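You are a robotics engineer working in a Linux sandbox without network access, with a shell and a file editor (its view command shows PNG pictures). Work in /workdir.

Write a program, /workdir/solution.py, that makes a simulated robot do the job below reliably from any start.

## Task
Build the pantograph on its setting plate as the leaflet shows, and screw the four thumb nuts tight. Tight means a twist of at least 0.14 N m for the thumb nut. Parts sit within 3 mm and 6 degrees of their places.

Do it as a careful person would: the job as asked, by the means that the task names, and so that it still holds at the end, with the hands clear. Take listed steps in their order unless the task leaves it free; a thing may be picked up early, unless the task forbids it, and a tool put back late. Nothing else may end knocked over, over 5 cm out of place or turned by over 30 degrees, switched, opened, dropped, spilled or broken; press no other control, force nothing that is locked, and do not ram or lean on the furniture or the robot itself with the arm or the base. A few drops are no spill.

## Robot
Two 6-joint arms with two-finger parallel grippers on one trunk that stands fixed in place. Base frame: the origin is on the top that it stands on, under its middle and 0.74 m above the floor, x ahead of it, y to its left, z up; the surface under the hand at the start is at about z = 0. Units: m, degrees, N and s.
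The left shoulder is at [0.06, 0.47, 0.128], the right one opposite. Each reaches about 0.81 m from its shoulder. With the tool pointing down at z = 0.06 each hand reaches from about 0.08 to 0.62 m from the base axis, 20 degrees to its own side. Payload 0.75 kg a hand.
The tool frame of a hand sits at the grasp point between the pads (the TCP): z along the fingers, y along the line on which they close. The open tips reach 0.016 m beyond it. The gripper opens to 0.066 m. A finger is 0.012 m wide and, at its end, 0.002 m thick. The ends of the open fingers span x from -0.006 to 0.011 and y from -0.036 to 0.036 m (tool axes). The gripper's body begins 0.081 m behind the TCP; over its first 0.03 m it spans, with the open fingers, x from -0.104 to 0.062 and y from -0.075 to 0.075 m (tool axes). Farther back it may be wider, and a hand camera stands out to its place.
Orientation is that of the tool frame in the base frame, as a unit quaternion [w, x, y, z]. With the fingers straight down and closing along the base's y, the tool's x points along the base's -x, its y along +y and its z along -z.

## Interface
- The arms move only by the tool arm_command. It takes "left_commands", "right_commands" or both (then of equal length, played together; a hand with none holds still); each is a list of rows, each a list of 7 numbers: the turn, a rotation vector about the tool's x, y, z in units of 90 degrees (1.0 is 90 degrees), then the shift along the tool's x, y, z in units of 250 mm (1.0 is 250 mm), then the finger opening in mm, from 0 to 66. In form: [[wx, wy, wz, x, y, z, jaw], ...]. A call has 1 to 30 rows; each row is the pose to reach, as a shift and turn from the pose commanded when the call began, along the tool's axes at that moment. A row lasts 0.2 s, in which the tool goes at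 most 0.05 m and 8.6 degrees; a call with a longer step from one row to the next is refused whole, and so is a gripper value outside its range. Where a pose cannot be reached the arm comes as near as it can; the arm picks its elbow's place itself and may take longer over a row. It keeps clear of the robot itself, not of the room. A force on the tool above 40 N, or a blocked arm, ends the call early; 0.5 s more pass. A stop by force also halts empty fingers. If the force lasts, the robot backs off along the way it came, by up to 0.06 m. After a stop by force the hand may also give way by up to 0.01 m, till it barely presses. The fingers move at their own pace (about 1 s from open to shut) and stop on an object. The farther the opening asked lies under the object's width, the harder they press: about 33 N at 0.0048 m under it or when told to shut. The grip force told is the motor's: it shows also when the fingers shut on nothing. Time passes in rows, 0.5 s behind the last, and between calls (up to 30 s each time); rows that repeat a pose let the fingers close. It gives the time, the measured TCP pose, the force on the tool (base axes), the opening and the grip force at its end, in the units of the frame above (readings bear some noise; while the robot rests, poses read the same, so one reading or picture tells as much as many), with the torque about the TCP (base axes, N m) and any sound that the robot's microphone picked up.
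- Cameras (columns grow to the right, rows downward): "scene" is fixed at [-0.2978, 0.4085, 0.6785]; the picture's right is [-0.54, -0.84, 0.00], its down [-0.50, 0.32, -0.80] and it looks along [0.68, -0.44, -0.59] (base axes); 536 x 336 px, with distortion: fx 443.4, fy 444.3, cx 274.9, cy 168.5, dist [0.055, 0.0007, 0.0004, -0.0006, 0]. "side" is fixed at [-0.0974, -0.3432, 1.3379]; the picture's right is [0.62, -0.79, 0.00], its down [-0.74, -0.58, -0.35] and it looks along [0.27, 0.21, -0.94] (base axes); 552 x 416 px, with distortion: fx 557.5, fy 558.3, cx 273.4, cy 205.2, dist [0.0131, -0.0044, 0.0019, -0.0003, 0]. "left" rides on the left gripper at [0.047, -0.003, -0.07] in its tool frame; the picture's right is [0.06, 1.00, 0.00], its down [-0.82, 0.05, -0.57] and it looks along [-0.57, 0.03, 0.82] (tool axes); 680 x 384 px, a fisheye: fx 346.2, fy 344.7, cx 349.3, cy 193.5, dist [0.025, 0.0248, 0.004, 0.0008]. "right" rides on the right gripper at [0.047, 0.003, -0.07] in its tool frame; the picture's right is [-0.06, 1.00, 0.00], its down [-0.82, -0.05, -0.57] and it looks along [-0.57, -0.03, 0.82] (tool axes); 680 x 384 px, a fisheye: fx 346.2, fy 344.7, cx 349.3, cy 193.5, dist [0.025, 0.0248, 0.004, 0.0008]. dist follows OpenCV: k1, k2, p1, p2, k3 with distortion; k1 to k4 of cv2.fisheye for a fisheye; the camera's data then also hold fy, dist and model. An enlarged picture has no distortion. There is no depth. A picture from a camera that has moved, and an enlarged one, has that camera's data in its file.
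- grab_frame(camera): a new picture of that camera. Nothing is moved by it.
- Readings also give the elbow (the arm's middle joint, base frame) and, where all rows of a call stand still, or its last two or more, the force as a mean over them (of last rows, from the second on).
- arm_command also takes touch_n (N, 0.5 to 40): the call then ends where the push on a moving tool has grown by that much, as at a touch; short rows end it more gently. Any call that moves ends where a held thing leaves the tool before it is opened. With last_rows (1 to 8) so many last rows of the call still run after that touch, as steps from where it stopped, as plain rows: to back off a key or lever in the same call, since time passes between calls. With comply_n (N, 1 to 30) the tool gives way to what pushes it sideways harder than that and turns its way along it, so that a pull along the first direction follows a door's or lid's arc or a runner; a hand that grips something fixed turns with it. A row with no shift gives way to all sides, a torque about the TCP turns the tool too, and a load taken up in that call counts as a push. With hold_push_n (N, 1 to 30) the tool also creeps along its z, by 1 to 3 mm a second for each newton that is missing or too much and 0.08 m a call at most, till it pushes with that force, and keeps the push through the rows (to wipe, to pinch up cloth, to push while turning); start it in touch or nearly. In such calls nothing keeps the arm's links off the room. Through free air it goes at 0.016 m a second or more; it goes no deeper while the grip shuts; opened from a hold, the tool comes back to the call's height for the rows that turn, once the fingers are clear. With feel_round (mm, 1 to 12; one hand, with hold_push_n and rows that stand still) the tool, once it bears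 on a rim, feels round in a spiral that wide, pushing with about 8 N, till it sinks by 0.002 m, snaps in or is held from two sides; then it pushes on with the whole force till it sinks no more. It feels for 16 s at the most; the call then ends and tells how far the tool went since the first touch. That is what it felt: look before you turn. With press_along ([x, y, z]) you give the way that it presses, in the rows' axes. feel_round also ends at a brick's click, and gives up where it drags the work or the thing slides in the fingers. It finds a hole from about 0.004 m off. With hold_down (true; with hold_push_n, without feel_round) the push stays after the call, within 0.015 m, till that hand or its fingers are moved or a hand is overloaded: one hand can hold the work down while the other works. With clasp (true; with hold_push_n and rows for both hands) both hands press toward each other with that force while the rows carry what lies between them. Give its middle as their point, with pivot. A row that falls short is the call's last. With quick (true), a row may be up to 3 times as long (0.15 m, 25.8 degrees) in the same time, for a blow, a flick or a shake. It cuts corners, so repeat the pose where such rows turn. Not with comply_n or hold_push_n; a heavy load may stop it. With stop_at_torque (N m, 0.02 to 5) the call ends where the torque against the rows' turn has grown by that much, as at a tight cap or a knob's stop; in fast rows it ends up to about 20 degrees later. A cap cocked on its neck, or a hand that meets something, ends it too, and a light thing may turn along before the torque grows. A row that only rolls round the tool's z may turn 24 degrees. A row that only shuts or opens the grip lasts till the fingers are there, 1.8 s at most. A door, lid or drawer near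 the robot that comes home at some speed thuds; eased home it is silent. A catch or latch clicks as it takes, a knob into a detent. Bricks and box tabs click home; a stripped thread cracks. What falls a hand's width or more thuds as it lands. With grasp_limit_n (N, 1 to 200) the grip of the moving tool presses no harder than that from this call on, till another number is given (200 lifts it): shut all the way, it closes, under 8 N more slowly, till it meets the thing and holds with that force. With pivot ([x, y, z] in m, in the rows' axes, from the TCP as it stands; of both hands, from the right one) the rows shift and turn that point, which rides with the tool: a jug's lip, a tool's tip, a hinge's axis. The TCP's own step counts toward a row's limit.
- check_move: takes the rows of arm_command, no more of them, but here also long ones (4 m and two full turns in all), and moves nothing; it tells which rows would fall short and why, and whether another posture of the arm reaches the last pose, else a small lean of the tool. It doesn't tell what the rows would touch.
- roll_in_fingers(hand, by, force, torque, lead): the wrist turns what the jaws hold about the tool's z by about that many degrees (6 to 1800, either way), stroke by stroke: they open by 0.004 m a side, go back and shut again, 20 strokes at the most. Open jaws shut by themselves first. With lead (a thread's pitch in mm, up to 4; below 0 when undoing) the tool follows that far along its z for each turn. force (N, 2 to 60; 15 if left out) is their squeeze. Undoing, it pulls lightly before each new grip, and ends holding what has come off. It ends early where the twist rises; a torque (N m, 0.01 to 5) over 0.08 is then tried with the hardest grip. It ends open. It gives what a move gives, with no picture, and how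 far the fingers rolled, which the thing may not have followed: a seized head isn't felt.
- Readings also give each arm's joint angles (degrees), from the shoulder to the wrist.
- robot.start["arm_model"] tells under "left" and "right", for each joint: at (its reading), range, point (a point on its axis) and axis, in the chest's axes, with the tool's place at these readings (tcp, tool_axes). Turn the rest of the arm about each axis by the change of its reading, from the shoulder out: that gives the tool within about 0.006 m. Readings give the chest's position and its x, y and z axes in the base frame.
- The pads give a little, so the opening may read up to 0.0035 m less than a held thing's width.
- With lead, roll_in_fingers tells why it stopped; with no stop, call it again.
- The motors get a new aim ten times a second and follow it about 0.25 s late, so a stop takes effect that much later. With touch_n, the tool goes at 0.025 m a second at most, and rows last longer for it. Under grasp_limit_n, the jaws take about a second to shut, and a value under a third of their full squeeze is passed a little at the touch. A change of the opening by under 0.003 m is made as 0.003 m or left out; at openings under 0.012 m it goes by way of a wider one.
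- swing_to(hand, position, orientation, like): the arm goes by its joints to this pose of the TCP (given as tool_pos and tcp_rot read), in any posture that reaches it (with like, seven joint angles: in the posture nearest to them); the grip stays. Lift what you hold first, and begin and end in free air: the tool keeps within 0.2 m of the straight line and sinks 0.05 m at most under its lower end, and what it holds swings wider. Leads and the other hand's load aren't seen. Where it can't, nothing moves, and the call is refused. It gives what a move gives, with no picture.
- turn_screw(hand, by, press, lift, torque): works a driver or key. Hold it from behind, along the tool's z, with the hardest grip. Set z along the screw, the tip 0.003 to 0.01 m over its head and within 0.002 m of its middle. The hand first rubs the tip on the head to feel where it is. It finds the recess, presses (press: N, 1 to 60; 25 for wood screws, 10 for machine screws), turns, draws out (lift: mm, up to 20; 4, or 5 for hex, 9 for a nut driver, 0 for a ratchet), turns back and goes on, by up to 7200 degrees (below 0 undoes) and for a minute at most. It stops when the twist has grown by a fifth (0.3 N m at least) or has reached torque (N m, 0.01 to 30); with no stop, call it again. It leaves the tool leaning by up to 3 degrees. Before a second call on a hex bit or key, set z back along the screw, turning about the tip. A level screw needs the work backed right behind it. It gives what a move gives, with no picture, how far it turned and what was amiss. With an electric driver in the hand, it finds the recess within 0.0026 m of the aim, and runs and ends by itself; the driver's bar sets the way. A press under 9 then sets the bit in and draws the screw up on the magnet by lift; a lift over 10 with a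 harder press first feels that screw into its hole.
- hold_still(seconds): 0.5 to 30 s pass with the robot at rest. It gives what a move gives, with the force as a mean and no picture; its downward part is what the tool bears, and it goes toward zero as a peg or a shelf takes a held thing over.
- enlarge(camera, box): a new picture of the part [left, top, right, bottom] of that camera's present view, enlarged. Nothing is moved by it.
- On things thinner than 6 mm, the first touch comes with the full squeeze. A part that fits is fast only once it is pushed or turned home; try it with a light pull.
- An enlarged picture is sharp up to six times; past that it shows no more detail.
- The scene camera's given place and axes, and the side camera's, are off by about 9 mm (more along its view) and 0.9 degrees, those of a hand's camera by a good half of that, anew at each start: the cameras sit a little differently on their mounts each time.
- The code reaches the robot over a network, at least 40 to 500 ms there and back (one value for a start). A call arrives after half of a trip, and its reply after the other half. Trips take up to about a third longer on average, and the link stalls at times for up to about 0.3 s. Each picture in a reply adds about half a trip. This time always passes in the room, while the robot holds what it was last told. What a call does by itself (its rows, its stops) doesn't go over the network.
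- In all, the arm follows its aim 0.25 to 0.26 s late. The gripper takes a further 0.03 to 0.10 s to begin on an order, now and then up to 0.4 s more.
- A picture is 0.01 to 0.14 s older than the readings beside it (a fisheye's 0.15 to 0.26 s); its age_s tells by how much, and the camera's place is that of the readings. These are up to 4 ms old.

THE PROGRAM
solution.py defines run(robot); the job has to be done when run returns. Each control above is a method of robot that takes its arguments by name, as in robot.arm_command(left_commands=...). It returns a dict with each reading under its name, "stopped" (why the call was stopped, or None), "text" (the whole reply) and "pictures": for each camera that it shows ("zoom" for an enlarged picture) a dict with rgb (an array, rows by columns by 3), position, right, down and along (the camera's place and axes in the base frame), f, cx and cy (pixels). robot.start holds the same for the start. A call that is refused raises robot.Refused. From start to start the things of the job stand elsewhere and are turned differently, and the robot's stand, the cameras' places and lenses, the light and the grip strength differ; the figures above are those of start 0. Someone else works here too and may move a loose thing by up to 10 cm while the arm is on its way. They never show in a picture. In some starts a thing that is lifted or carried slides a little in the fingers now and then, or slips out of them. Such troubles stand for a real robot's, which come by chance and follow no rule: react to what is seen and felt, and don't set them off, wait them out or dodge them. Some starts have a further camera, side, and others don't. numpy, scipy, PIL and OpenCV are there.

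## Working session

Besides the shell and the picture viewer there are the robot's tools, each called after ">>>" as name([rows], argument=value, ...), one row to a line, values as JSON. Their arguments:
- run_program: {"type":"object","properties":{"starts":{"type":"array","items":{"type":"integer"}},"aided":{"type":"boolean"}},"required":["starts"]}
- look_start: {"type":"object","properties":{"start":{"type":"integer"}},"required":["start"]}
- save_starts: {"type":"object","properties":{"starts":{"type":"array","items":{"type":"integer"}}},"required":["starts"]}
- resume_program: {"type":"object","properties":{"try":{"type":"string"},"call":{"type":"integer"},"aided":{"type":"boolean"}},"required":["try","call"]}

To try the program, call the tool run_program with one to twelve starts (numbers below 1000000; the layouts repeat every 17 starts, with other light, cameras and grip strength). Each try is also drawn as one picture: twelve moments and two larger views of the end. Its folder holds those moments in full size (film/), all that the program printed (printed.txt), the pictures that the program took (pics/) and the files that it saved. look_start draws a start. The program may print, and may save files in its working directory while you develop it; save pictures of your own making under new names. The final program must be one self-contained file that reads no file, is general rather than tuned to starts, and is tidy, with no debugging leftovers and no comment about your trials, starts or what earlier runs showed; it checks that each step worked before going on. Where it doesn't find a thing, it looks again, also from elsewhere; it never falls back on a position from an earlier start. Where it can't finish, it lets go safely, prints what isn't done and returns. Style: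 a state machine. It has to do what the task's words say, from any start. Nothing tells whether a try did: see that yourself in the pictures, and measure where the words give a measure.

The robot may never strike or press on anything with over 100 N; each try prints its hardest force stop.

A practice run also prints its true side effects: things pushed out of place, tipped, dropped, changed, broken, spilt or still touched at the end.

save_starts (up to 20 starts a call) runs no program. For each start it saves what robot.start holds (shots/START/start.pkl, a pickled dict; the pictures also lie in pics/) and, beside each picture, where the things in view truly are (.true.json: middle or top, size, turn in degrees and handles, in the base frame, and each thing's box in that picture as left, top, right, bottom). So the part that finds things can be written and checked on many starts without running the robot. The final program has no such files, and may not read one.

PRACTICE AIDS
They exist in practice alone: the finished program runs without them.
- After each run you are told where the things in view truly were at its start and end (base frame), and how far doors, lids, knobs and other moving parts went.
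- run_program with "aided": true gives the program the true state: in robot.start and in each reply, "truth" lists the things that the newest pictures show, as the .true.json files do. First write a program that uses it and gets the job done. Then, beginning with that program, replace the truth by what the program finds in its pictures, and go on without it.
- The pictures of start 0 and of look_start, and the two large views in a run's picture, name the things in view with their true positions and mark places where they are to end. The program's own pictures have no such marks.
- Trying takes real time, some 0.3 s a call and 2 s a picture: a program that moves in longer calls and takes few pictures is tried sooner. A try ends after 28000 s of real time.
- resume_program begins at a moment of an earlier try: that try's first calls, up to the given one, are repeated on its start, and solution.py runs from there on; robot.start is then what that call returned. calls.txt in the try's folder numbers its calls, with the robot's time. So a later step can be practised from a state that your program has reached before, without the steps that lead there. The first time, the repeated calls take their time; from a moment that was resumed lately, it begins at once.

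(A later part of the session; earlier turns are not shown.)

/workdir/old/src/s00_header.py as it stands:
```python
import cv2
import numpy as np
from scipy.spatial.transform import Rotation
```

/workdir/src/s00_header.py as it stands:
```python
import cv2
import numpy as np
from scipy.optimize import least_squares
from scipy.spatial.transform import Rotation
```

View /workdir/tmp/a.png

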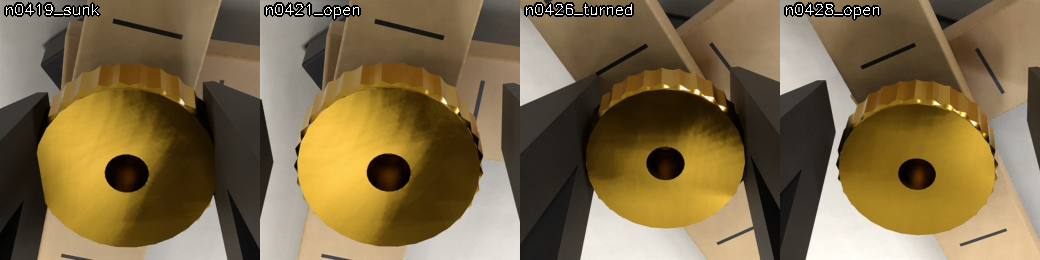

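```bash
cd /workdir; ls; wc -l src/*.py dev/*.py; cat build.sh; ls runs | tail -5
```

```text
__pycache__
build.sh
dev
lg
mont
old
pics
runs
shots
solution.py
src
start0
tmp
     4 src/s00_header.py
   107 src/s10_geometry.py
   361 src/s20_vision.py
    80 src/s30_models.py
    34 src/s35_hand.py
    46 src/s38_kinds.py
   278 src/s40_arm.py
    83 src/s45_calibrate.py
   196 src/s50_finding.py
    71 src/s60_space.py
    78 src/s65_scene.py
   101 src/s70_plan.py
    58 src/s75_skills.py
   238 src/s90_main.py
    26 dev/a1.py
     5 dev/a10.py
    15 dev/a11.py
    10 dev/a12.py
    21 dev/a13.py
    16 dev/a14.py
     5 dev/a15.py
     5 dev/a16.py
    14 dev/a2.py
     7 dev/a3.py
    23 dev/a4.py
     8 dev/a5.py
    23 dev/a6.py
    24 dev/a7.py
    38 dev/a8.py
     5 dev/a9.py
    60 dev/base.py
    21 dev/common.py
    24 dev/dims.py
    27 dev/e1.py
   110 dev/h.py
    20 dev/layouts.py
    25 dev/m3.py
    54 dev/m4.py
    30 dev/p1.py
    27 dev/recal.py
     4 dev/t.py
    27 dev/x.py
  2409 total
#!/bin/bash
# usage: build.sh [dev_main ...]   (no argument: the final program)
cd /workdir
{ cat src/s00_header.py; for p in $(ls src/s[1-8]*.py); do printf '\n\n'; cat $p; done
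  if [ $# = 0 ]; then printf '\n\n'; cat src/s90_*.py; else for m in "$@"; do printf '\n\n'; cat $m; done; fi; } > solution.py
python3 -m py_compile solution.py
023_start7
024_start7
025_start7
026_start7
027_start7
```

```bash
cd /workdir; cat src/s90_main.py
```

```text
# ---------------------------------------------------------------- the state machine

class Builder:
    """Builds the pantograph. Each state is a method that returns the next state."""

    def __init__(self, robot):
        self.arms = [Arm(robot, name) for name in ("left", "right")]
        self.scene, self.jobs = Scene(), leaflet_jobs()
        self.arm, self.job, self.part, self.leg = self.arms[0], None, None, None
        self.grip = None  # the tool's pose in the frame of the part that it holds
        self.mishaps = 0

    def run(self, state):
        while state:
            state = self.step(state)

    def step(self, state):
        try:
            return state()
        except Mishap as mishap:
            print(f"{state.__name__}: {mishap}")
            self.mishaps += 1
            return self.recover if self.mishaps < 4 else None

    def use(self, arm):
        if arm is not self.arm:
            park(self.arm, self.scene)
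            self.arm = arm
        return arm

    def arm_to_see(self, points, far):
        costs = [viewpoints(arm, points, far, self.scene.obstacles())[1].min(initial=np.inf)
                 + (arm is not self.arm) for arm in self.arms]
        return self.arms[np.argmin(costs)] if np.isfinite(min(costs)) else None

    def find_plate(self):
        for arm in self.arms:
            arm.swing(arm.calibration.base() @ hand_down((0.30, arm.side * 0.50, 0.25), 0))
        views = []
        for arm in self.arms[::-1]:
            tour = calibrate(arm, np.eye(4))
            arm.tint = board_tint(tour[0])
            views += tour[:4]
            if arm is not self.arm:
                park(arm, self.scene)
        self.scene.fixtures += [(robot_shape(), self.arm.calibration.base()),
                                (leaflet_slab(), find_leaflet(views) @ turn("y", 27))]
        return self.survey

    def survey(self):
        self.sweep(BARS, (0, 0.3, RAILS), 0.15)
        self.sweep((POST, NUT), (-0.06, -0.3, BOARD), 0.3)
        return self.choose

    def lacking(self, kinds):
        return [kind for kind in kinds if sum(part.kind is kind for part in self.scene.parts)
                < sum(job.kind is kind for job in self.jobs)]

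    def sweep(self, kinds, focus, reach):
        """Look over the table, outward from a place, till no part of these kinds is missing."""
        x, y = (a.ravel() for a in np.meshgrid(np.arange(-0.36, 0.22, 0.03), np.arange(-0.57, 0.58, 0.03)))
        cells = np.stack([x, y, ground(np.stack([x, y], -1))], -1)
        cells = cells[(length(cells - focus) < reach) & (gaps(cells, self.scene.fixtures[1:], floor=-1) > 0.01)]
        cells, views = cells[np.argsort(length(cells - focus))], []
        while len(cells) and self.lacking(kinds):
            patch, cells = cells[length(cells - cells[0]) < 0.14], cells[1:]
            arm = self.arm_to_see(patch, 0.27)
            try:
                look_from(self.use(arm or self.arm), self.scene, patch, 0.27)
            except NoWay:
                continue
            views.append(self.arm.look())
            sight_setting(self.arm, views[-1], self.scene.occluders()[1:])
            if kinds[0].is_bar:
                self.scene.take_in_bars(views[-3:])
            else:
                self.scene.take_in(views[-1])
            cells = cells[~self.scene.in_view(views[-1], cells)]

    def choose(self):
        """Take up the first step that is not done, with the handiest part for it."""
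        job = next((job for job in self.jobs if not job.part), None)
        if not job:
            return self.retire
        if job is not self.job:
            self.job, self.part = job, None
        if self.part not in self.scene.loose(job.kind):
            if not self.scene.loose(job.kind):
                return self.search
            self.part = min(self.scene.loose(job.kind), key=self.effort)
        return self.inspect

    def effort(self, part):
        obstacles = self.scene.obstacles(part)
        costs = grasp_costs(self.arms, part.kind, part.T, obstacles, part.kind.likes).min(0)
        direct = (costs + seat_costs(self.arms, self.job, obstacles).min(0)).min()
        return min(direct, 5 + costs.min(), 12) + 4 * part.failures + length(part.middle - self.job.seat[:3, 3])

    def search(self):
        self.sweep((self.job.kind,), self.part.middle if self.part else (0, 0, 0), 1.0)
        if not self.scene.loose(self.job.kind):
            raise Mishap(f"no {self.job.kind.name} to be seen")
        return self.choose

    def inspect(self):
        """Find the chosen part's pose from two sides and plan its way."""
        part, scene, views = self.part, self.scene, []
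        fars = (0.24, 0.22) if part.kind.is_bar else (0.19, 0.15)
        arm = self.use(self.arm_to_see(part.points, fars[0]) or self.arm)
        for far in fars:
            look_from(arm, scene, part.points, far, views)
            if not views and not part.kind.is_bar:
                scene.take_in(arm.look())
                if part not in scene.parts:
                    return self.search
            views.append(arm.look(None if part.kind.is_bar else ball(part.middle, 0.035)))
        if part.kind.is_bar:
            fit = fit_bar(views, part.kind, part.T, scene.occluders(part))
        else:
            fit = locate(views, part.kind, part.middle, scene.occluders(part))
        if fit.support < 0.55:
            scene.parts.remove(part)
            return self.search
        part.T = at_rest(part.kind, fit.T)
        self.leg = plan(self.arms, part, self.job, scene.obstacles(part))
        return self.pick

    def pick(self):
        part, leg = self.part, self.leg
        arm, kind = self.use(leg.arm), part.kind
        arm.jaw = kind.opening
        travel(arm, backed_off(part.T @ leg.like @ leg.grasp, 0.04), self.scene.obstacles())
        fit = refit([picture_of(arm, part)], part, self.scene, pose(p=part.middle),
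                    spread((0.3, 0.3, 0.5 if kind.is_bar else 3), (2, 2, 0.2)))
        if fit.support < 0.5:
            raise Mishap(f"the {kind.name} is no longer where it was")
        part.T = fit.T
        tool = part.T @ leg.like @ leg.grasp
        arm.settle(backed_off(tool, 0.011), 1.2 * MM)
        arm.sink(tool, way_out(tool))
        arm.set_jaw(0)
        if not -4 * MM < arm.width - kind.width < 2 * MM:
            raise Mishap(f"the fingers did not close on the {kind.name}")
        self.grip = inverse(part.T @ leg.like) @ arm.tool
        self.grip = leg.grasp @ twist(untwist(inverse(leg.grasp) @ self.grip) * (0, 1, 0, 1, 0, 1))
        arm.slide(backed_off(arm.tool, 0.03))
        return self.carry

    def goal(self):
        """The tool pose that brings the held part to the end of its leg."""
        kind = self.part.kind
        tools = self.leg.goal @ kind.likes @ self.grip
        cost = hold_cost(self.arm, tools, kind.opening, self.scene.obstacles(self.part))
        cost = np.minimum(cost, 8 + self.arm.strain(tools))
        if not np.isfinite(cost.min()):
            raise Mishap(f"the {kind.name} cannot be put there as it is held")
        return tools[(cost + length(self.arm.calibration.joints(tools) - self.arm.q) / 300).argmin()]

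    def sight_grip(self):
        """See how the part sits in the fingers now; gives how far it has slid."""
        arm, part = self.arm, self.part
        part.T = arm.tool @ inverse(self.grip)
        sigmas = spread((0.3, 2, 0.3), (2, 0.3, 1)) if part.kind.is_bar else spread((0.7, 6, 0.7), (2, 0.3, 2))
        fit = refit([picture_of(arm, part)], part, self.scene, arm.tool @ shift(z=0.011), sigmas)
        if fit.support < 0.5 or arm.width < part.kind.width - 5 * MM:
            raise Mishap(f"the {part.kind.name} is not in the fingers as it should be")
        slid = length(apply(fit.T, part.kind.points) - part.points).max()
        part.T, self.grip = fit.T, inverse(fit.T) @ arm.tool
        return slid

    def carry(self):
        depth = self.job.depth if self.leg.final else 0
        load = apply(inverse(self.grip), self.part.kind.points)
        travel(self.arm, raised(self.goal(), depth + 0.025), self.scene.obstacles(self.part), load)
        self.sight_grip()
        return self.seat if self.leg.final else self.set_down

    def set_down(self):
        self.arm.settle(raised(self.goal(), 8 * MM), 3 * MM)
        self.arm.sink(raised(self.goal(), -1 * MM))
        self.let_go()
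        return self.choose

    def let_go(self):
        arm, part = self.arm, self.part
        part.T, self.grip = arm.tool @ inverse(self.grip), None
        arm.guess_aim()
        arm.set_jaw(part.kind.opening)
        arm.slide(backed_off(arm.tool, 0.04))

    def seat(self):
        arm, job = self.arm, self.job
        for x, y in ((0, 0), (0, 0), (1.5, 0), (-1.5, 0), (0, 1.5), (0, -1.5)):
            goal = sight_plate(arm.look(), self.scene) @ shift(x * MM, y * MM) @ self.goal()
            arm.settle(raised(goal, job.depth + 4 * MM), 0.5 * MM)
            if job.kind is NUT:
                return self.screw_on
            if arm.sink(goal) < job.depth - 2.5 * MM:
                self.let_go()
                return self.verify
            arm.slide(raised(goal, job.depth + 0.02))
            self.sight_grip()
        raise Mishap(f"the {job.name} does not go into its place")

    def verify(self):
        """Look at the part that was let go in its place."""
        part, job, views = self.part, self.job, []
        seats = job.seat @ part.kind.likes
        part.T = seat = seats[distance(seats, part.T)[1].argmin()]
        for far in (0.22, 0.22) if part.kind.is_bar else (0.15, 0.15):
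            look_from(self.arm, self.scene, part.points, far, views)
            views.append(self.arm.look())
            views[-1].pose = inverse(sight_plate(views[-1], self.scene)) @ views[-1].pose
        fit = refit(views, part, self.scene, seat, spread(3, 2))
        part.T = fit.T
        far, turned = distance(seat, fit.T)
        if fit.support < 0.55 or far > 2 * MM or turned > 4:
            raise Mishap(f"the {job.name} does not sit in its place")
        job.part, part.job = part, job.name
        return self.choose

    def screw_on(self):
        return None

    def recover(self):
        if self.grip is not None:
            return None
        self.arm.set_jaw(self.part.kind.opening)
        self.arm.slide(backed_off(self.arm.tool, 0.03))
        return self.choose

    def retire(self):
        park(self.arm, self.scene)


def run(robot):
    builder = Builder(robot)
    builder.run(builder.find_plate)
```

```bash
cd /workdir; cat src/s40_arm.py
```

```text
# ---------------------------------------------------------------- the arms


class Mishap(Exception):
    """A step did not go as planned."""


class NoWay(Mishap):
    """A move was not begun, for want of room or reach."""


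class Chain:
    """Kinematics in degrees: heading, shoulder dip, elbow bend, forearm roll, wrist bend, roll."""

    def __init__(self, model, chest, side):
        shoulder, elbow, wrist = np.array(model["point"])[[1, 3, 5]]
        self.shoulder = shoulder + chest
        self.links = length(np.diff([shoulder, elbow, wrist, model["tcp"]], axis=0))
        self.signs = np.array([-side, 1, 1, -side, 1, -side])
        q = self.joints(pose(np.transpose(model["tool_axes"]), np.add(model["tcp"], chest)))
        self.zeros = np.delete(model["at"], 2) - self.signs * q

    def readings(self, q):
        """The same angles as the robot counts them."""
        return np.insert(self.signs * q + self.zeros, 2, 0)

    def forward(self, q):
        q = np.moveaxis(q, -1, 0)
        upper, fore, hand = shift(x=self.links)
        return (pose(p=self.shoulder) @ turn("z", q[0]) @ turn("y", q[1]) @ upper
                @ turn("y", q[2]) @ fore @ turn("x", q[3]) @ turn("y", q[4]) @ turn("x", q[5])
                @ hand @ turn("y", 90))

    def joints(self, T, least_bend=0.0):
        """Joint angles for tool poses; a wrist that is out of reach is drawn in on its level."""
        a, b, c = self.links
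        wrist = T[..., :3, 3] - c * T[..., :3, 2] - self.shoulder
        longest = a * a + b * b + 2 * a * b * np.cos(np.radians(least_bend))
        h = wrist[..., 2]
        r = np.minimum(length(wrist[..., :2]), np.sqrt(np.maximum(longest - h * h, 0)))
        bend = np.arccos(np.clip((r * r + h * h - a * a - b * b) / (2 * a * b), -1, 1))
        dip = -np.arctan2(h, r) - np.arctan2(b * np.sin(bend), a + b * np.cos(bend))
        q = [heading(wrist), np.degrees(dip), np.degrees(bend)]
        W = inverse(turn("z", q[0]) @ turn("y", q[1] + q[2])) @ T @ turn("y", -90)
        rest = [np.arctan2(W[..., 1, 0], -W[..., 2, 0]), np.arccos(np.clip(W[..., 0, 0], -1, 1)),
                np.arctan2(W[..., 0, 1], W[..., 0, 2])]
        return np.stack(q + list(np.degrees(rest)), -1)


class Calibration:
    """Where an arm's tool and camera truly are, learnt from sightings of the plate and fingers.

    The unknowns are the joints' offsets, the camera's mount and the robot's place by the plate.
    """

    USUAL_BASE = shift(-0.34, 0, TABLE)
    DOUBT = np.r_[np.full(6, 2.5), spread(0.6, 6), spread((0.05, 0.05, 30), (200, 200, 0.5))]

    def __init__(self, chain, mount):
        self.chain, self.given_mount = chain, mount
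        self.x = np.zeros(18)
        self.sightings = {"plate": [], "fingers": []}

    def base(self):
        return twist(self.x[12:]) @ self.USUAL_BASE

    def mount(self):
        return self.given_mount @ twist(self.x[6:12])

    def tool(self, q):
        return self.base() @ self.chain.forward(q + self.x[:6])

    def joints(self, T, least_bend=0.0):
        return self.chain.joints(inverse(self.base()) @ T, least_bend) - self.x[:6]

    def add(self, kind, q, view, fit):
        camera = inverse(fit.T) @ view.pose
        information = adjoint(camera).T @ (fit.information + np.eye(6)) @ adjoint(camera)
        covariance = np.linalg.inv(information) + np.diag(spread(0.08, 0.2) ** 2)
        self.sightings[kind].append((q, camera, np.linalg.cholesky(np.linalg.inv(covariance)).T))
        stacks = {kind: [np.array(column) for column in zip(*rows)]
                  for kind, rows in self.sightings.items() if rows}

        def misfit(x):
            self.x = x
            terms = [x / self.DOUBT]
            for kind, (q, camera, weight) in stacks.items():
                expected = self.tool(q) @ self.mount() if kind == "plate" else self.mount()
                terms.append((weight @ untwist(inverse(camera) @ expected)[..., None]).ravel())
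            return np.concatenate(terms)

        self.x = least_squares(misfit, self.x, x_scale=self.DOUBT, loss="soft_l1", f_scale=2,
                               ftol=1e-4, max_nfev=40).x


class Arm:
    """One arm. Poses are true ones in the plate's frame; only the aim is in the robot's terms."""

    LEAST_BEND, WIDEST = 10.0, 0.0655
    RUN_UP = np.array([0.6, 2.2, 3.0, -1.6, -4.0, 1.0])  # enough to cross each joint's friction
    LIMITS = np.array([(-150, 150), (-170, -12), (11, 160), (-120, 120), (14, 121), (-168, 168)])

    def __init__(self, robot, name):
        self.robot, self.name, self.side = robot, name, 1 if name == "left" else -1
        start = robot.start
        self.chain = Chain(start["arm_model"][name], start["chest position"], self.side)
        self.take(start)
        self.jaw = min(self.width, self.WIDEST)
        self.picture = picture = start["pictures"][name]
        U, _, Vt = np.linalg.svd(np.array([picture[k] for k in ("right", "down", "along")]).T)
        mount = inverse(self.chain.forward(self.q)) @ pose(U @ Vt, picture["position"])
        self.calibration = Calibration(self.chain, mount)
        self.tint = 0.0
        self.guess_aim()

    @property
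    def tool(self):
        return self.calibration.tool(self.q)

    def take(self, reply):
        w, x, y, z = reply[self.name + "_tcp_rot"]
        R = Rotation.from_quat([x, y, z, w]).as_matrix()
        self.q = self.chain.joints(pose(R, reply[self.name + "_tool_pos"]))
        self.width = reply[self.name + "_grip_width"]
        return reply

    def strain(self, T):
        """A cost for holding tool poses that grows toward the joints' limits; inf beyond them."""
        q = self.calibration.joints(T)
        spare = np.minimum(q - self.LIMITS[:, 0], self.LIMITS[:, 1] - q) / [10, 5, 16, 50, 12, 30]
        spare = np.concatenate([spare, self.elbow_gap(q)[..., None] / 0.02 - 0.6], -1)
        cost = (np.clip(1 - spare, 0, 1) ** 2).sum(-1) + 0.2 * (q[..., 5] / 168) ** 2
        return np.where(spare.min(-1) < 0, np.inf, cost)

    def elbow_gap(self, q):
        """How far the back of the elbow is from the wall."""
        q = q + self.calibration.x[:6]
        upper = (self.calibration.base() @ pose(p=self.chain.shoulder)
                 @ turn("z", q[..., 0]) @ turn("y", q[..., 1]))
        return apply(upper, [(0.32, -0.045, 0.088), (0.32, 0.045, 0.088)])[..., 1].min(-1) - WALL

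    def joints_for(self, T):
        """Joint angles for a tool pose, or for the nearest one that the arm can take."""
        q = self.calibration.joints(T, self.LEAST_BEND)
        return np.clip(q, self.LIMITS[:, 0] - 2, self.LIMITS[:, 1] + 2)

    def lag(self, q):
        """How far the aim must lead each joint: for its sag, and either way for its friction."""
        load = 3.5 + 10 * length(apply(self.chain.forward(q), [0, 0, -0.2])[:2] - self.chain.shoulder[:2])
        return (np.array([0.03, 0.1 - 0.146 * load, -0.42, 0, 0, 0]),
                np.array([0.08, 0.22 + 0.05 * load, 0.3, 0.15, 0.15, 0.15]))

    def guess_aim(self):
        self.aim = self.chain.forward(self.q + self.lag(self.q)[0])

    def play(self, aims, **options):
        """Send the aim through these poses, in as many rows and calls as that takes."""
        steps = [self.aim]
        for aim in aims:
            far, turned = distance(steps[-1], aim)
            count = int(max(far / 0.04, turned / 7)) + 1
            steps.extend(blend(steps[-1], aim, np.arange(1, count + 1) / count))
        for first in range(1, len(steps), 16):
            part = np.array(steps[first:first + 16])
            x = untwist(inverse(self.aim) @ part)
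            rows = np.c_[x[:, :3] / (np.pi / 2), x[:, 3:] / 0.25, np.full(len(x), self.jaw / MM)]
            self.arrive(self.robot.arm_command(**{self.name + "_commands": rows.tolist()}, **options), part[-1])

    def arrive(self, reply, aim):
        self.take(reply)
        self.aim = aim
        if reply["stopped"]:
            self.guess_aim()
            raise Mishap(f"the {self.name} arm stopped: {reply['stopped']}")

    def follow(self, path):
        """Lead the joints along a path of angles."""
        sag, band = self.lag(self.q)
        way = np.clip((self.chain.joints(self.aim) - self.q - sag) / band, -1, 1)
        aims = []
        for before, q in zip([self.q, *path], path):
            way = np.clip(way + (q - before) / 0.3, -1, 1)
            sag, band = self.lag(q)
            aims.append(self.chain.forward(q + sag + way * band))
        self.play(aims + aims[-1:])
        if np.abs(self.chain.joints(self.aim)[:3] - self.q[:3] - sag[:3]).max() > 1.8:
            self.guess_aim()

    def joint_path(self, start, end):
        far = distance(self.chain.forward(start), self.chain.forward(end))[0]
        count = int(max(far / 0.03, np.abs(end - start).max() / 5.5)) + 1
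        return start + (end - start) * np.arange(1, count + 1)[:, None] / count

    def swing(self, T):
        self.follow(self.joint_path(self.q, self.joints_for(T)))

    def slide(self, T, step=0.015):
        """Go straight to a nearby pose."""
        count = int(distance(self.tool, T)[0] / step) + 1
        poses = blend(self.tool, T, np.arange(1, count + 1) / count)
        self.follow(self.joints_for(poses))

    def aim_joints(self, q):
        """Aim the joints at these very angles, which rows of tool poses would only come near."""
        aim = self.chain.forward(q)
        x, y, z, w = Rotation.from_matrix(aim[:3, :3]).as_quat()
        try:
            reply = self.robot.swing_to(hand=self.name, position=aim[:3, 3].tolist(), orientation=[w, x, y, z],
                                        like=self.chain.readings(q).tolist())
        except self.robot.Refused:
            return self.play([aim])
        self.arrive(reply, aim)

    def settle(self, T, tolerance):
        """Land on a nearby pose, each joint from the same side every time, till the tool is there."""
        goal = self.joints_for(T)
        sag, band = self.lag(goal)
        aim = goal + sag + np.sign(self.RUN_UP) * band
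        for _ in range(5):
            self.aim_joints(aim - self.RUN_UP)
            self.aim_joints(aim)
            if length((T - self.tool)[:2, 3]) < tolerance:
                break
            aim = aim + 0.6 * (goal - self.q)
            tolerance *= 1.2

    def sink(self, T, up=UP):
        """Come straight down to T, or till the tool bears on something; gives how far short that is."""
        def height():
            return (self.tool - T)[:3, 3] @ up

        def joints_at(level):
            return self.joints_for(pose(p=level * up) @ T)

        level = height()
        lead = np.where([0, 1, 1, 0, 1, 0], self.chain.joints(self.aim), self.q) - joints_at(level)
        while height() > 0.7 * MM and height() - level < 4.5 * MM:
            level -= np.clip(height(), 1.5 * MM, 3.5 * MM)
            self.aim_joints(joints_at(level) + lead)
        return height()

    def set_jaw(self, opening):
        self.jaw = opening
        self.play([self.aim] * 2)

    def look(self, points=None):
        """A picture from the hand, enlarged to show these points if any are given."""
        camera = self.tool @ self.calibration.mount()
        if points is None:
            picture = self.robot.grab_frame(camera=self.name)["pictures"][self.name]
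        else:
            lens = View(self.picture, camera)
            uv = lens.project(points)
            low, high = uv.min(0), uv.max(0)
            half = np.clip((high - low).max() / 2, 57, lens.size[1] / 2)
            middle = np.clip((low + high) / 2, half, lens.size - half)
            box = [int(value) for value in np.r_[middle - half, middle + half]]
            picture = self.robot.enlarge(camera=self.name, box=box)["pictures"]["zoom"]
        view = View(picture, camera)
        view.q, view.opening, view.tint = self.q, self.width, self.tint
        return self.update(view)

    def sees(self, tools, points):
        """Which points the camera would show past the open fingers from these tool poses."""
        lens = View(self.picture, self.calibration.mount())
        for side in (-1, 1):
            lens.hide(finger_outline(self.WIDEST, side), 0.04)
        return lens.shows(lens.project(apply(inverse(tools), points)), 15)

    def update(self, view):
        """Give a picture its pose and the mask of the fingers by the present calibration."""
        tool = self.calibration.tool(view.q)
        view.pose = tool @ self.calibration.mount()
        view.hidden[:] = 0
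        margin = 0.006 if self.calibration.sightings["fingers"] else 0.06
        for side in (-1, 1):
            view.hide(apply(tool, finger_outline(view.opening, side)), margin)
        return view
```

```bash
cd /workdir; cat src/s00_header.py src/s10_geometry.py src/s20_vision.py
```

```text
import cv2
import numpy as np
from scipy.optimize import least_squares
from scipy.spatial.transform import Rotation
# ---------------------------------------------------------------- geometry
# Poses are 4 x 4 matrices; most helpers also take stacks of them.

MM = 0.001
UP = np.array([0.0, 0.0, 1.0])


def pose(R=np.eye(3), p=(0, 0, 0)):
    R, p = np.asarray(R, float), np.asarray(p, float)
    T = np.zeros(np.broadcast_shapes(R.shape[:-2], p.shape[:-1]) + (4, 4))
    T[..., :3, :3], T[..., :3, 3], T[..., 3, 3] = R, p, 1
    return T


def shift(x=0.0, y=0.0, z=0.0):
    return pose(p=np.stack(np.broadcast_arrays(x, y, z), -1))


def inverse(T):
    R = np.swapaxes(T[..., :3, :3], -1, -2)
    return pose(R, -(R @ T[..., :3, 3:])[..., 0])


def apply(T, points):
    points = np.asarray(points, float)
    origin = T[..., :3, 3] if points.ndim == 1 else T[..., None, :3, 3]
    return points @ np.swapaxes(T[..., :3, :3], -1, -2) + origin


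def rotation(vector):
    vector = np.asarray(vector, float)
    return Rotation.from_rotvec(vector.reshape(-1, 3)).as_matrix().reshape(vector.shape + (3,))


def rotvec(R):
    return Rotation.from_matrix(R.reshape(-1, 3, 3)).as_rotvec().reshape(R.shape[:-1])


def turn(axis, degrees):
    """Pose that turns about the x, y or z axis."""
    return pose(rotation(np.radians(degrees)[..., None] * np.eye(3)["xyz".index(axis)]))


def twist(x):
    """Pose from a rotation vector and a shift."""
    return pose(rotation(x[..., :3]), x[..., 3:])


def untwist(T):
    return np.concatenate([rotvec(T[..., :3, :3]), T[..., :3, 3]], -1)


def adjoint(T):
    """Carries small twists from the frame T into the frame that T is given in."""
    R = T[:3, :3]
    return np.block([[R, np.zeros((3, 3))], [np.cross(T[:3, 3], R.T).T, R]])


def spread(degrees, millimetres):
    """Six standard deviations of a twist."""
    return np.r_[np.radians(degrees) * np.ones(3), np.array(millimetres) * MM * np.ones(3)]


def length(v):
    return np.linalg.norm(v, axis=-1)


def unit(v):
    return v / np.maximum(length(v), 1e-12)[..., None]


def angle_between(a, b):
    return np.degrees(np.arccos(np.clip((unit(a) * unit(b)).sum(-1), -1, 1)))


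def heading(v):
    return np.degrees(np.arctan2(v[..., 1], v[..., 0]))


def wrap(degrees, period=360.0):
    return (degrees + period / 2) % period - period / 2


def turn_onto(a, b):
    """The least rotation that takes direction a to direction b."""
    axis = np.cross(unit(a), unit(b) + [1e-9, 2e-9, 0])
    return rotation(unit(axis) * np.radians(angle_between(a, b))[..., None])


def raised(T, dz):
    return shift(z=dz) @ T


def blend(A, B, shares):
    """The poses that lie these shares of the way from A to B."""
    return A @ twist(np.asarray(shares)[..., None] * untwist(inverse(A) @ B))


def distance(A, B):
    """Shift (m) and turn (degrees) between two poses."""
    x = untwist(inverse(A) @ B)
    return length(x[..., 3:]), np.degrees(length(x[..., :3]))


def hand_down(point, yaw, pitch=0.0, sway=0.0):
    """Tool pose, fingers down; at yaw 0 the camera looks along x, and pitch turns it downward."""
    return pose(p=point) @ turn("z", yaw) @ turn("x", sway) @ turn("y", 180 + np.asarray(pitch))
# ---------------------------------------------------------------- pictures and edge fitting

# How an edge shows: the step in (log R, log G, log B) from outside to inside.
ANY = (0.0, 0.0, 0.0)
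LIGHTER = (0.58, 0.58, 0.58)
DARKER = (-0.58, -0.58, -0.58)
BLACKER = (-0.3, -0.5, -0.8)
YELLOWER = (0.7, 0.2, -0.9)
BLUER = (-0.9, -0.2, 0.6)
REDDER = (0.7, -0.6, -0.5)
STROKE = (9.0, 9.0, 9.0)  # a thin dark line instead of a step


class View:
    """One picture with its lens and its camera's pose."""

    def __init__(self, picture, camera):
        self.rgb = picture["rgb"]
        self.size = np.array(self.rgb.shape[1::-1])
        self.pose = camera
        self.f = np.array([picture["f"], picture.get("fy", picture["f"])])
        self.c = np.array([picture["cx"], picture["cy"]])
        self.fisheye = picture.get("model") == "fisheye"
        self.k = np.array(picture.get("dist", np.zeros(4)), float)
        self.hidden = np.zeros(self.rgb.shape[:2], np.uint8)
        self.blurred = {}

    def bend(self, theta):
        t2 = theta * theta
        k = self.k
        return theta * (1 + t2 * (k[0] + t2 * (k[1] + t2 * (k[2] + t2 * k[3]))))

    def project(self, points):
        P = (points - self.pose[:3, 3]) @ self.pose[:3, :3]
        if self.fisheye:
            r = np.hypot(P[..., 0], P[..., 1]) + 1e-12
            theta = np.minimum(np.arctan2(r, P[..., 2]), 1.6)
            return P[..., :2] * (self.bend(theta) / r)[..., None] * self.f + self.c
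        return P[..., :2] / np.maximum(P[..., 2:], 1e-3) * self.f + self.c

    def rays(self, uv):
        m = (np.asarray(uv, float) - self.c) / self.f
        d = length(m) + 1e-12
        table = np.linspace(0, 1.6, 800)
        theta = np.interp(d, self.bend(table), table) if self.fisheye else np.arctan(d)
        ray = np.concatenate([m * (np.sin(theta) / d)[..., None], np.cos(theta)[..., None]], -1)
        return ray @ self.pose[:3, :3].T

    def on_level(self, uv, z):
        """Where the sight lines through these pixel places come down to the height z."""
        rays = self.rays(uv)
        return self.pose[:3, 3] + rays * (z - self.pose[2, 3]) / np.minimum(rays[..., 2:], -1e-3)

    def hide(self, outline, margin):
        """Mask what lies behind a closed outline in space."""
        shares = np.linspace(0, 1, 12, endpoint=False)[:, None, None]
        dense = (outline + shares * (np.roll(outline, -1, 0) - outline)).transpose(1, 0, 2)
        polygon = np.rint(np.clip(self.project(dense.reshape(-1, 3)), -2e4, 2e4)).astype(np.int32)
        cv2.fillPoly(self.hidden, [polygon], 1)
        cv2.polylines(self.hidden, [polygon], True, 1, max(1, int(2 * margin * self.f[0])))

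    def log_colour(self, sigma):
        sigma = max(sigma, 0.6)
        if sigma not in self.blurred:
            smooth = cv2.GaussianBlur(self.rgb.astype(np.float32), (0, 0), sigma)
            self.blurred[sigma] = np.log(smooth + 20.0)
        return self.blurred[sigma]

    def shows(self, uv, border=2):
        """Which pixel places lie inside the picture and are not behind a finger."""
        inside = ((uv > border) & (uv < self.size - 1 - border)).all(-1)
        ij = np.clip(np.rint(uv), 0, self.size - 1).astype(int)
        return inside & (self.hidden[ij[..., 1], ij[..., 0]] == 0)


def pixels(view, mrad):
    return max(round(mrad * view.f[0] / 500) / 2, 1.0)


def sample(image, uv):
    """Bilinear samples at a 2-D array of pixel places."""
    uv = uv.astype(np.float32)
    return cv2.remap(image, uv[..., 0], uv[..., 1], cv2.INTER_LINEAR,
                     borderMode=cv2.BORDER_REPLICATE)


class Shape:
    """A rigid thing of boxes and upright cylinders, with rims and strokes on its faces.

    edges() gives rows of: point, tangent, direction to the inside, look.
    """

    def __init__(self, step):
        self.step = step
        self.boxes, self.cylinders, self.marks = [], [], []
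        self.low, self.high = np.full(3, np.inf), np.full(3, -np.inf)

    def enclose(self, low, high):
        self.low = np.minimum(self.low, np.array(low) * MM)
        self.high = np.maximum(self.high, np.array(high) * MM)

    def box(self, low, high, look, crease=ANY):
        self.boxes.append((np.array(low, float) * MM, np.array(high, float) * MM, look, crease))
        self.enclose(low, high)

    def cylinder(self, x, y, z0, z1, r, look, crease=ANY):
        self.cylinders.append((np.array([x, y, z0, z1, r]) * MM, look, crease))
        self.enclose((x - r, y - r, z0), (x + r, y + r, z1))

    def line(self, a, b, inside, look, step=None):
        count = max(2, int(round(np.linalg.norm(b - a) / (step or self.step))))
        rows = np.empty((count, 12))
        rows[:, :3] = a + (np.arange(count)[:, None] + 0.5) / count * (b - a)
        rows[:, 3:] = np.r_[unit(b - a), inside, look]
        return rows

    def circle(self, x, y, z, r, look, count=12):
        count = max(count, int(round(2 * np.pi * r / self.step)))
        a = (np.arange(count) + 0.5) * 2 * np.pi / count
        out = np.stack([np.cos(a), np.sin(a), 0 * a], 1)
        return np.hstack([[x, y, z] + r * out, np.cross(UP, out), -out, np.tile(look, (count, 1))])

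    def mark_line(self, a, b, inside, look, step=None, facing=1):
        rows = self.line(np.array(a) * MM, np.array(b) * MM, inside, look, step)
        self.marks.append((rows, facing))

    def mark_circle(self, x, y, z, r, look, facing=1, count=12):
        self.marks.append((self.circle(x * MM, y * MM, z * MM, r * MM, look, count), facing))

    def box_edges(self, eye, low, high, look, crease):
        ends = (low, high)
        for along, i, j in ((0, 1, 2), (1, 0, 2), (2, 0, 1)):
            for si, sj in ((0, 0), (0, 1), (1, 0), (1, 1)):
                a = low.copy()
                a[i], a[j] = ends[si][i], ends[sj][j]
                sees_i = (eye[i] - a[i]) * (2 * si - 1) > 0
                sees_j = (eye[j] - a[j]) * (2 * sj - 1) > 0
                style = crease if sees_i and sees_j else look
                if (sees_i or sees_j) and style is not None:
                    b = a.copy()
                    b[along] = high[along]
                    inside = np.zeros(3)
                    inside[i], inside[j] = 1 - 2 * si, 1 - 2 * sj
                    yield self.line(a, b, inside, style)

    def cylinder_edges(self, eye, size, look, crease):
        x, y, z0, z1, r = size
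        if look is None:
            return
        for z, sign in ((z0, -1), (z1, 1)):
            rows = self.circle(x, y, z, r, look)
            sees_side = ((rows[:, :3] - eye) * rows[:, 6:9]).sum(1) > 0
            rows[:, 8] = -sign
            if (eye[2] - z) * sign <= 0:
                yield rows[sees_side]
            elif crease is None:
                yield rows[~sees_side]
            else:
                rows[sees_side, 9:] = crease
                yield rows
        away = np.hypot(eye[0] - x, eye[1] - y)
        if away > r * 1.05:
            middle = np.arctan2(eye[1] - y, eye[0] - x)
            for a in middle + np.arccos(r / away) * np.array([-1, 1]):
                out = np.array([np.cos(a), np.sin(a), 0])
                yield self.line([x, y, z0] + r * out, [x, y, z1] + r * out, -out, look)

    def edges(self, eye):
        parts = [rows for rows, facing in self.marks if (eye[2] - rows[0, 2]) * facing > 0]
        for box in self.boxes:
            parts.extend(self.box_edges(eye, *box))
        for cylinder in self.cylinders:
            parts.extend(self.cylinder_edges(eye, *cylinder))
        rows = np.vstack(parts)
        return rows[~self.covers(rows[:, :3], eye, -0.1 * MM)]

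    def covers(self, points, eye, grow):
        """Which sight lines from the points to the eye pass through this shape."""
        d = eye - points
        d = np.where(np.abs(d) < 1e-9, 1e-9, d)
        hit = np.zeros(len(points), bool)
        for low, high, _, _ in self.boxes:
            a, b = (low - grow - points) / d, (high + grow - points) / d
            hit |= np.maximum(np.minimum(a, b).max(1), 0) < np.minimum(np.maximum(a, b).min(1), 1)
        for (x, y, z0, z1, r), _, _ in self.cylinders:
            a, b = (z0 - grow - points[:, 2]) / d[:, 2], (z1 + grow - points[:, 2]) / d[:, 2]
            first, last = np.maximum(np.minimum(a, b), 0), np.minimum(np.maximum(a, b), 1)
            flat = points[:, :2] - [x, y]
            s = -(flat * d[:, :2]).sum(1) / (d[:, :2] ** 2).sum(1)
            nearest = flat + np.clip(s, first, np.maximum(first, last))[:, None] * d[:, :2]
            hit |= (first < last) & (np.linalg.norm(nearest, axis=1) < r + grow)
        return hit

    def hull(self):
        """Points along the edges of the boxes and round the rims of the cylinders."""
        points = []
        for low, high, _, _ in self.boxes:
            for x in np.linspace(low[0], high[0], int((high - low)[0] / 0.02) + 2):
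                points += [(x, y, z) for y in (low[1], high[1]) for z in (low[2], high[2])]
        for (x, y, z0, z1, r), _, _ in self.cylinders:
            around = np.radians(np.arange(0, 360, 30 if r > 0.01 else 90))
            points += [(x + r * np.cos(a), y + r * np.sin(a), z) for a in around for z in (z0, z1)]
        return np.array(points)

    def gap(self, points):
        """How far points lie outside this shape (below zero: inside)."""
        gaps = [np.maximum(low - points, points - high) for low, high, _, _ in self.boxes]
        for (x, y, z0, z1, r), _, _ in self.cylinders:
            gaps.append(np.stack([length(points[..., :2] - [x, y]) - r,
                                  np.maximum(z0 - points[..., 2], points[..., 2] - z1)], -1))
        return np.min([length(np.maximum(d, 0)) + np.minimum(d.max(-1), 0) for d in gaps], 0)


def visible_edges(view, shape, T, others=()):
    """Edge samples of a shape at T that other (shape, pose, margin) triples leave free."""
    eye = view.pose[:3, 3]
    rows = shape.edges(apply(inverse(T), eye))
    for other, place, margin in others:
        back = inverse(place)
        rows = rows[~other.covers(apply(back @ T, rows[:, :3]), apply(back, eye), margin)]
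    return rows


def project_edges(view, T, rows):
    """Pixel places and inward picture normals of edge samples; T may be a stack of poses."""
    uv = view.project(apply(T, rows[:, :3]))
    along = unit(view.project(apply(T, rows[:, :3] + 1e-4 * rows[:, 3:6])) - uv)
    inward = view.project(apply(T, rows[:, :3] + 1e-4 * rows[:, 6:9])) - uv
    normal = np.stack([-along[..., 1], along[..., 0]], -1)
    return uv, normal * np.where((inward * normal).sum(-1) < 0, -1, 1)[..., None]


def edge_strength(outer, middle, inner, look):
    """How strongly log colours across an edge show the look that it should have."""
    step = inner - outer
    signed = (step * look).sum(-1)
    stroke = 1.7 * (np.minimum(inner, outer) - middle).sum(-1)
    plain = np.linalg.norm(step, axis=-1)
    return np.where(look[..., 0] == STROKE[0], stroke, np.where(look.any(-1), signed, plain))


def score_poses(view, poses, rows, scale, full=0.25):
    """Mean edge support, 0 to 1, of each pose at a blur of scale pixels."""
    image = view.log_colour(0.7 * scale)
    scores = []
    for i in range(0, len(poses), 500):
        uv, normal = project_edges(view, poses[i:i + 500], rows)
        colours = [sample(image, uv + k * 1.3 * scale * normal) for k in (-1, 0, 1)]
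        support = np.tanh(np.maximum(edge_strength(*colours, rows[None, :, 9:]), 0) / full)
        scores.append(np.where(view.shows(uv), support, 0.15).mean(1))
    return np.concatenate(scores)


def match_edges(view, T, rows, scale):
    """Look along each sample's normal for its edge.

    Gives the rows in view, their normals, offsets (px), strengths and which side is burnt out.
    """
    uv, normal = project_edges(view, T, rows)
    keep = view.shows(uv) & view.shows(uv + 3 * scale * normal) & view.shows(uv - 3 * scale * normal)
    rows, uv, normal = rows[keep], uv[keep], normal[keep]
    if not len(rows):
        return rows, normal, np.zeros(0), np.zeros(0), np.zeros(0)
    image = view.log_colour(0.7 * scale)
    k = np.arange(-13, 14) * 0.5 * scale
    across = uv[:, None] + k[None, :, None] * normal[:, None]
    side = 1.2 * scale * normal[:, None, ::-1] * [1, -1]
    profile = (sample(image, across) + sample(image, across + side) + sample(image, across - side)) / 3
    look = rows[:, None, 9:]
    stroke = look[..., 0] == STROKE[0]
    strength = np.where(stroke, edge_strength(profile[:, :-10], profile[:, 5:-5], profile[:, 10:], look),
                        edge_strength(profile[:, 3:-7], profile[:, 5:-5], profile[:, 7:-3], look))
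    k = k[5:-5]
    a, b, c = strength[:, :-2], strength[:, 1:-1], strength[:, 2:]
    liking = np.sqrt(np.maximum(b, 0)) * np.exp(-0.5 * (k[1:-1] / (2.8 * scale)) ** 2)
    liking *= (b >= a) & (b >= c)
    n, best = np.arange(len(rows)), liking.argmax(1)
    offset = k[best + 1] + 0.5 * scale * peak_offset(a[n, best], b[n, best], c[n, best])
    # The log picture shifts a blurred edge to its dark side; the linear one does not.
    linear = np.exp(profile).sum(-1)
    slope = np.where(stroke, -linear[:, 5:-5], np.abs(linear[:, 7:-3] - linear[:, 3:-7]))
    near = np.clip(best[:, None] + 1 + np.arange(-2, 3), 1, len(k) - 2)
    top = near[n, slope[n[:, None], near].argmax(1)]
    before, peak, after = (slope[n, top + step] for step in (-1, 0, 1))
    sharp = (peak >= np.maximum(before, after)) & (peak > 0.35 * b[n, best] * linear[n, top + 5])
    offset = np.where(sharp, k[top] + 0.5 * scale * peak_offset(before, peak, after), offset)
    burnt = np.clip((linear - 3 * 262) / 30, 0, 1)
    return (rows, normal, offset, np.where(liking[n, best] > 0, b[n, best], 0),
            burnt[n, best + 11] - burnt[n, best + 1])


def peak_offset(a, b, c):
    return np.clip(0.5 * (a - c) / np.minimum(a - 2 * b + c, -1e-6), -0.5, 0.5)


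class Fit:
    """A fitted pose with its support (share of edges found) and its information matrix."""

    def __init__(self, T, support, count, information):
        self.T, self.support, self.count, self.information = T, support, count, information
        self.merit = (support - 0.4) * count


def fit_shape(views, shape, T, scales, others=(), prior=None, faint=0.06):
    """Refine the pose T of a shape on one or more pictures.

    scales are blurs in milliradians, coarse to fine; prior is (pose, frame in it, six sigmas).
    A seventh unknown takes up how far burnt-out areas bloom over their edges.
    """
    for mrad in scales:
        columns = []
        for view in views:
            scale = pixels(view, mrad)
            rows = visible_edges(view, shape, T, others)
            seen, normal, offset, strength, burnt = match_edges(view, T, rows, scale)
            P = apply(T, seen[:, :3])
            uv = view.project(P)
            slope = np.stack([((view.project(P + 1e-5 * e) - uv) * normal).sum(1) / 1e-5
                              for e in T[:3, :3].T], 1)
            columns.append((np.c_[np.cross(seen[:, :3], slope), slope, burnt], offset,
                            np.clip(strength / faint - 0.7, 0, 1), np.full(len(seen), scale),
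                            seen[:, 9] != STROKE[0]))
        J, r, w, tolerance, sure = (np.concatenate(column) for column in zip(*columns))
        if w[sure].sum() < 8:
            return Fit(T, 0.0, sure.sum(), np.zeros((6, 6)))
        A, b = np.eye(7), np.zeros(7)
        A[:6, :6], b[:6] = prior_terms(T, prior)
        x = np.zeros(7)
        for width in (3.0, 2.0, 1.2, 0.8, 0.6, 0.6):
            weight = w / (1 + ((r - J @ x) / (width * tolerance)) ** 2) ** 2 / tolerance ** 2
            H = J.T @ (J * weight[:, None])
            x = np.linalg.solve(H + A, J.T @ (weight * r) + b)
        T = T @ twist(x[:6])
    found = (w * (np.abs(r - J @ x) < tolerance))[sure]
    return Fit(T, found.mean(), len(found), H[:6, :6] - np.outer(H[6, :6], H[6, :6]) / (H[6, 6] + 1))


def prior_terms(T, prior):
    damping = np.diag(spread(30, 50) ** -2)
    if prior is None:
        return damping, np.zeros(6)
    expected, frame, sigmas = prior
    steps = twist(1e-5 * np.vstack([np.zeros(6), np.eye(6)]))
    errors = untwist(inverse(expected @ frame) @ T @ steps @ frame) / sigmas
    J = (errors[1:] - errors[0]).T / 1e-5
    return J.T @ J + damping, -J.T @ errors[0]


def scatter(T, frame, sigmas, count):
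    """T itself and random poses round it, turned and shifted in the axes of a frame."""
    x = np.random.default_rng(count).normal(size=(count, 6)) * sigmas
    x[0] = 0
    return frame @ twist(x) @ inverse(frame) @ T


def best_pose(view, shape, poses, mrad, others=()):
    """The one of these nearby poses whose outline the picture bears out best."""
    rows = visible_edges(view, shape, poses[0], others)
    rows = rows[rows[:, 9] != STROKE[0]]
    rows = rows[::len(rows) // 150 + 1]
    return poses[score_poses(view, poses, rows, pixels(view, mrad)).argmax()]
```

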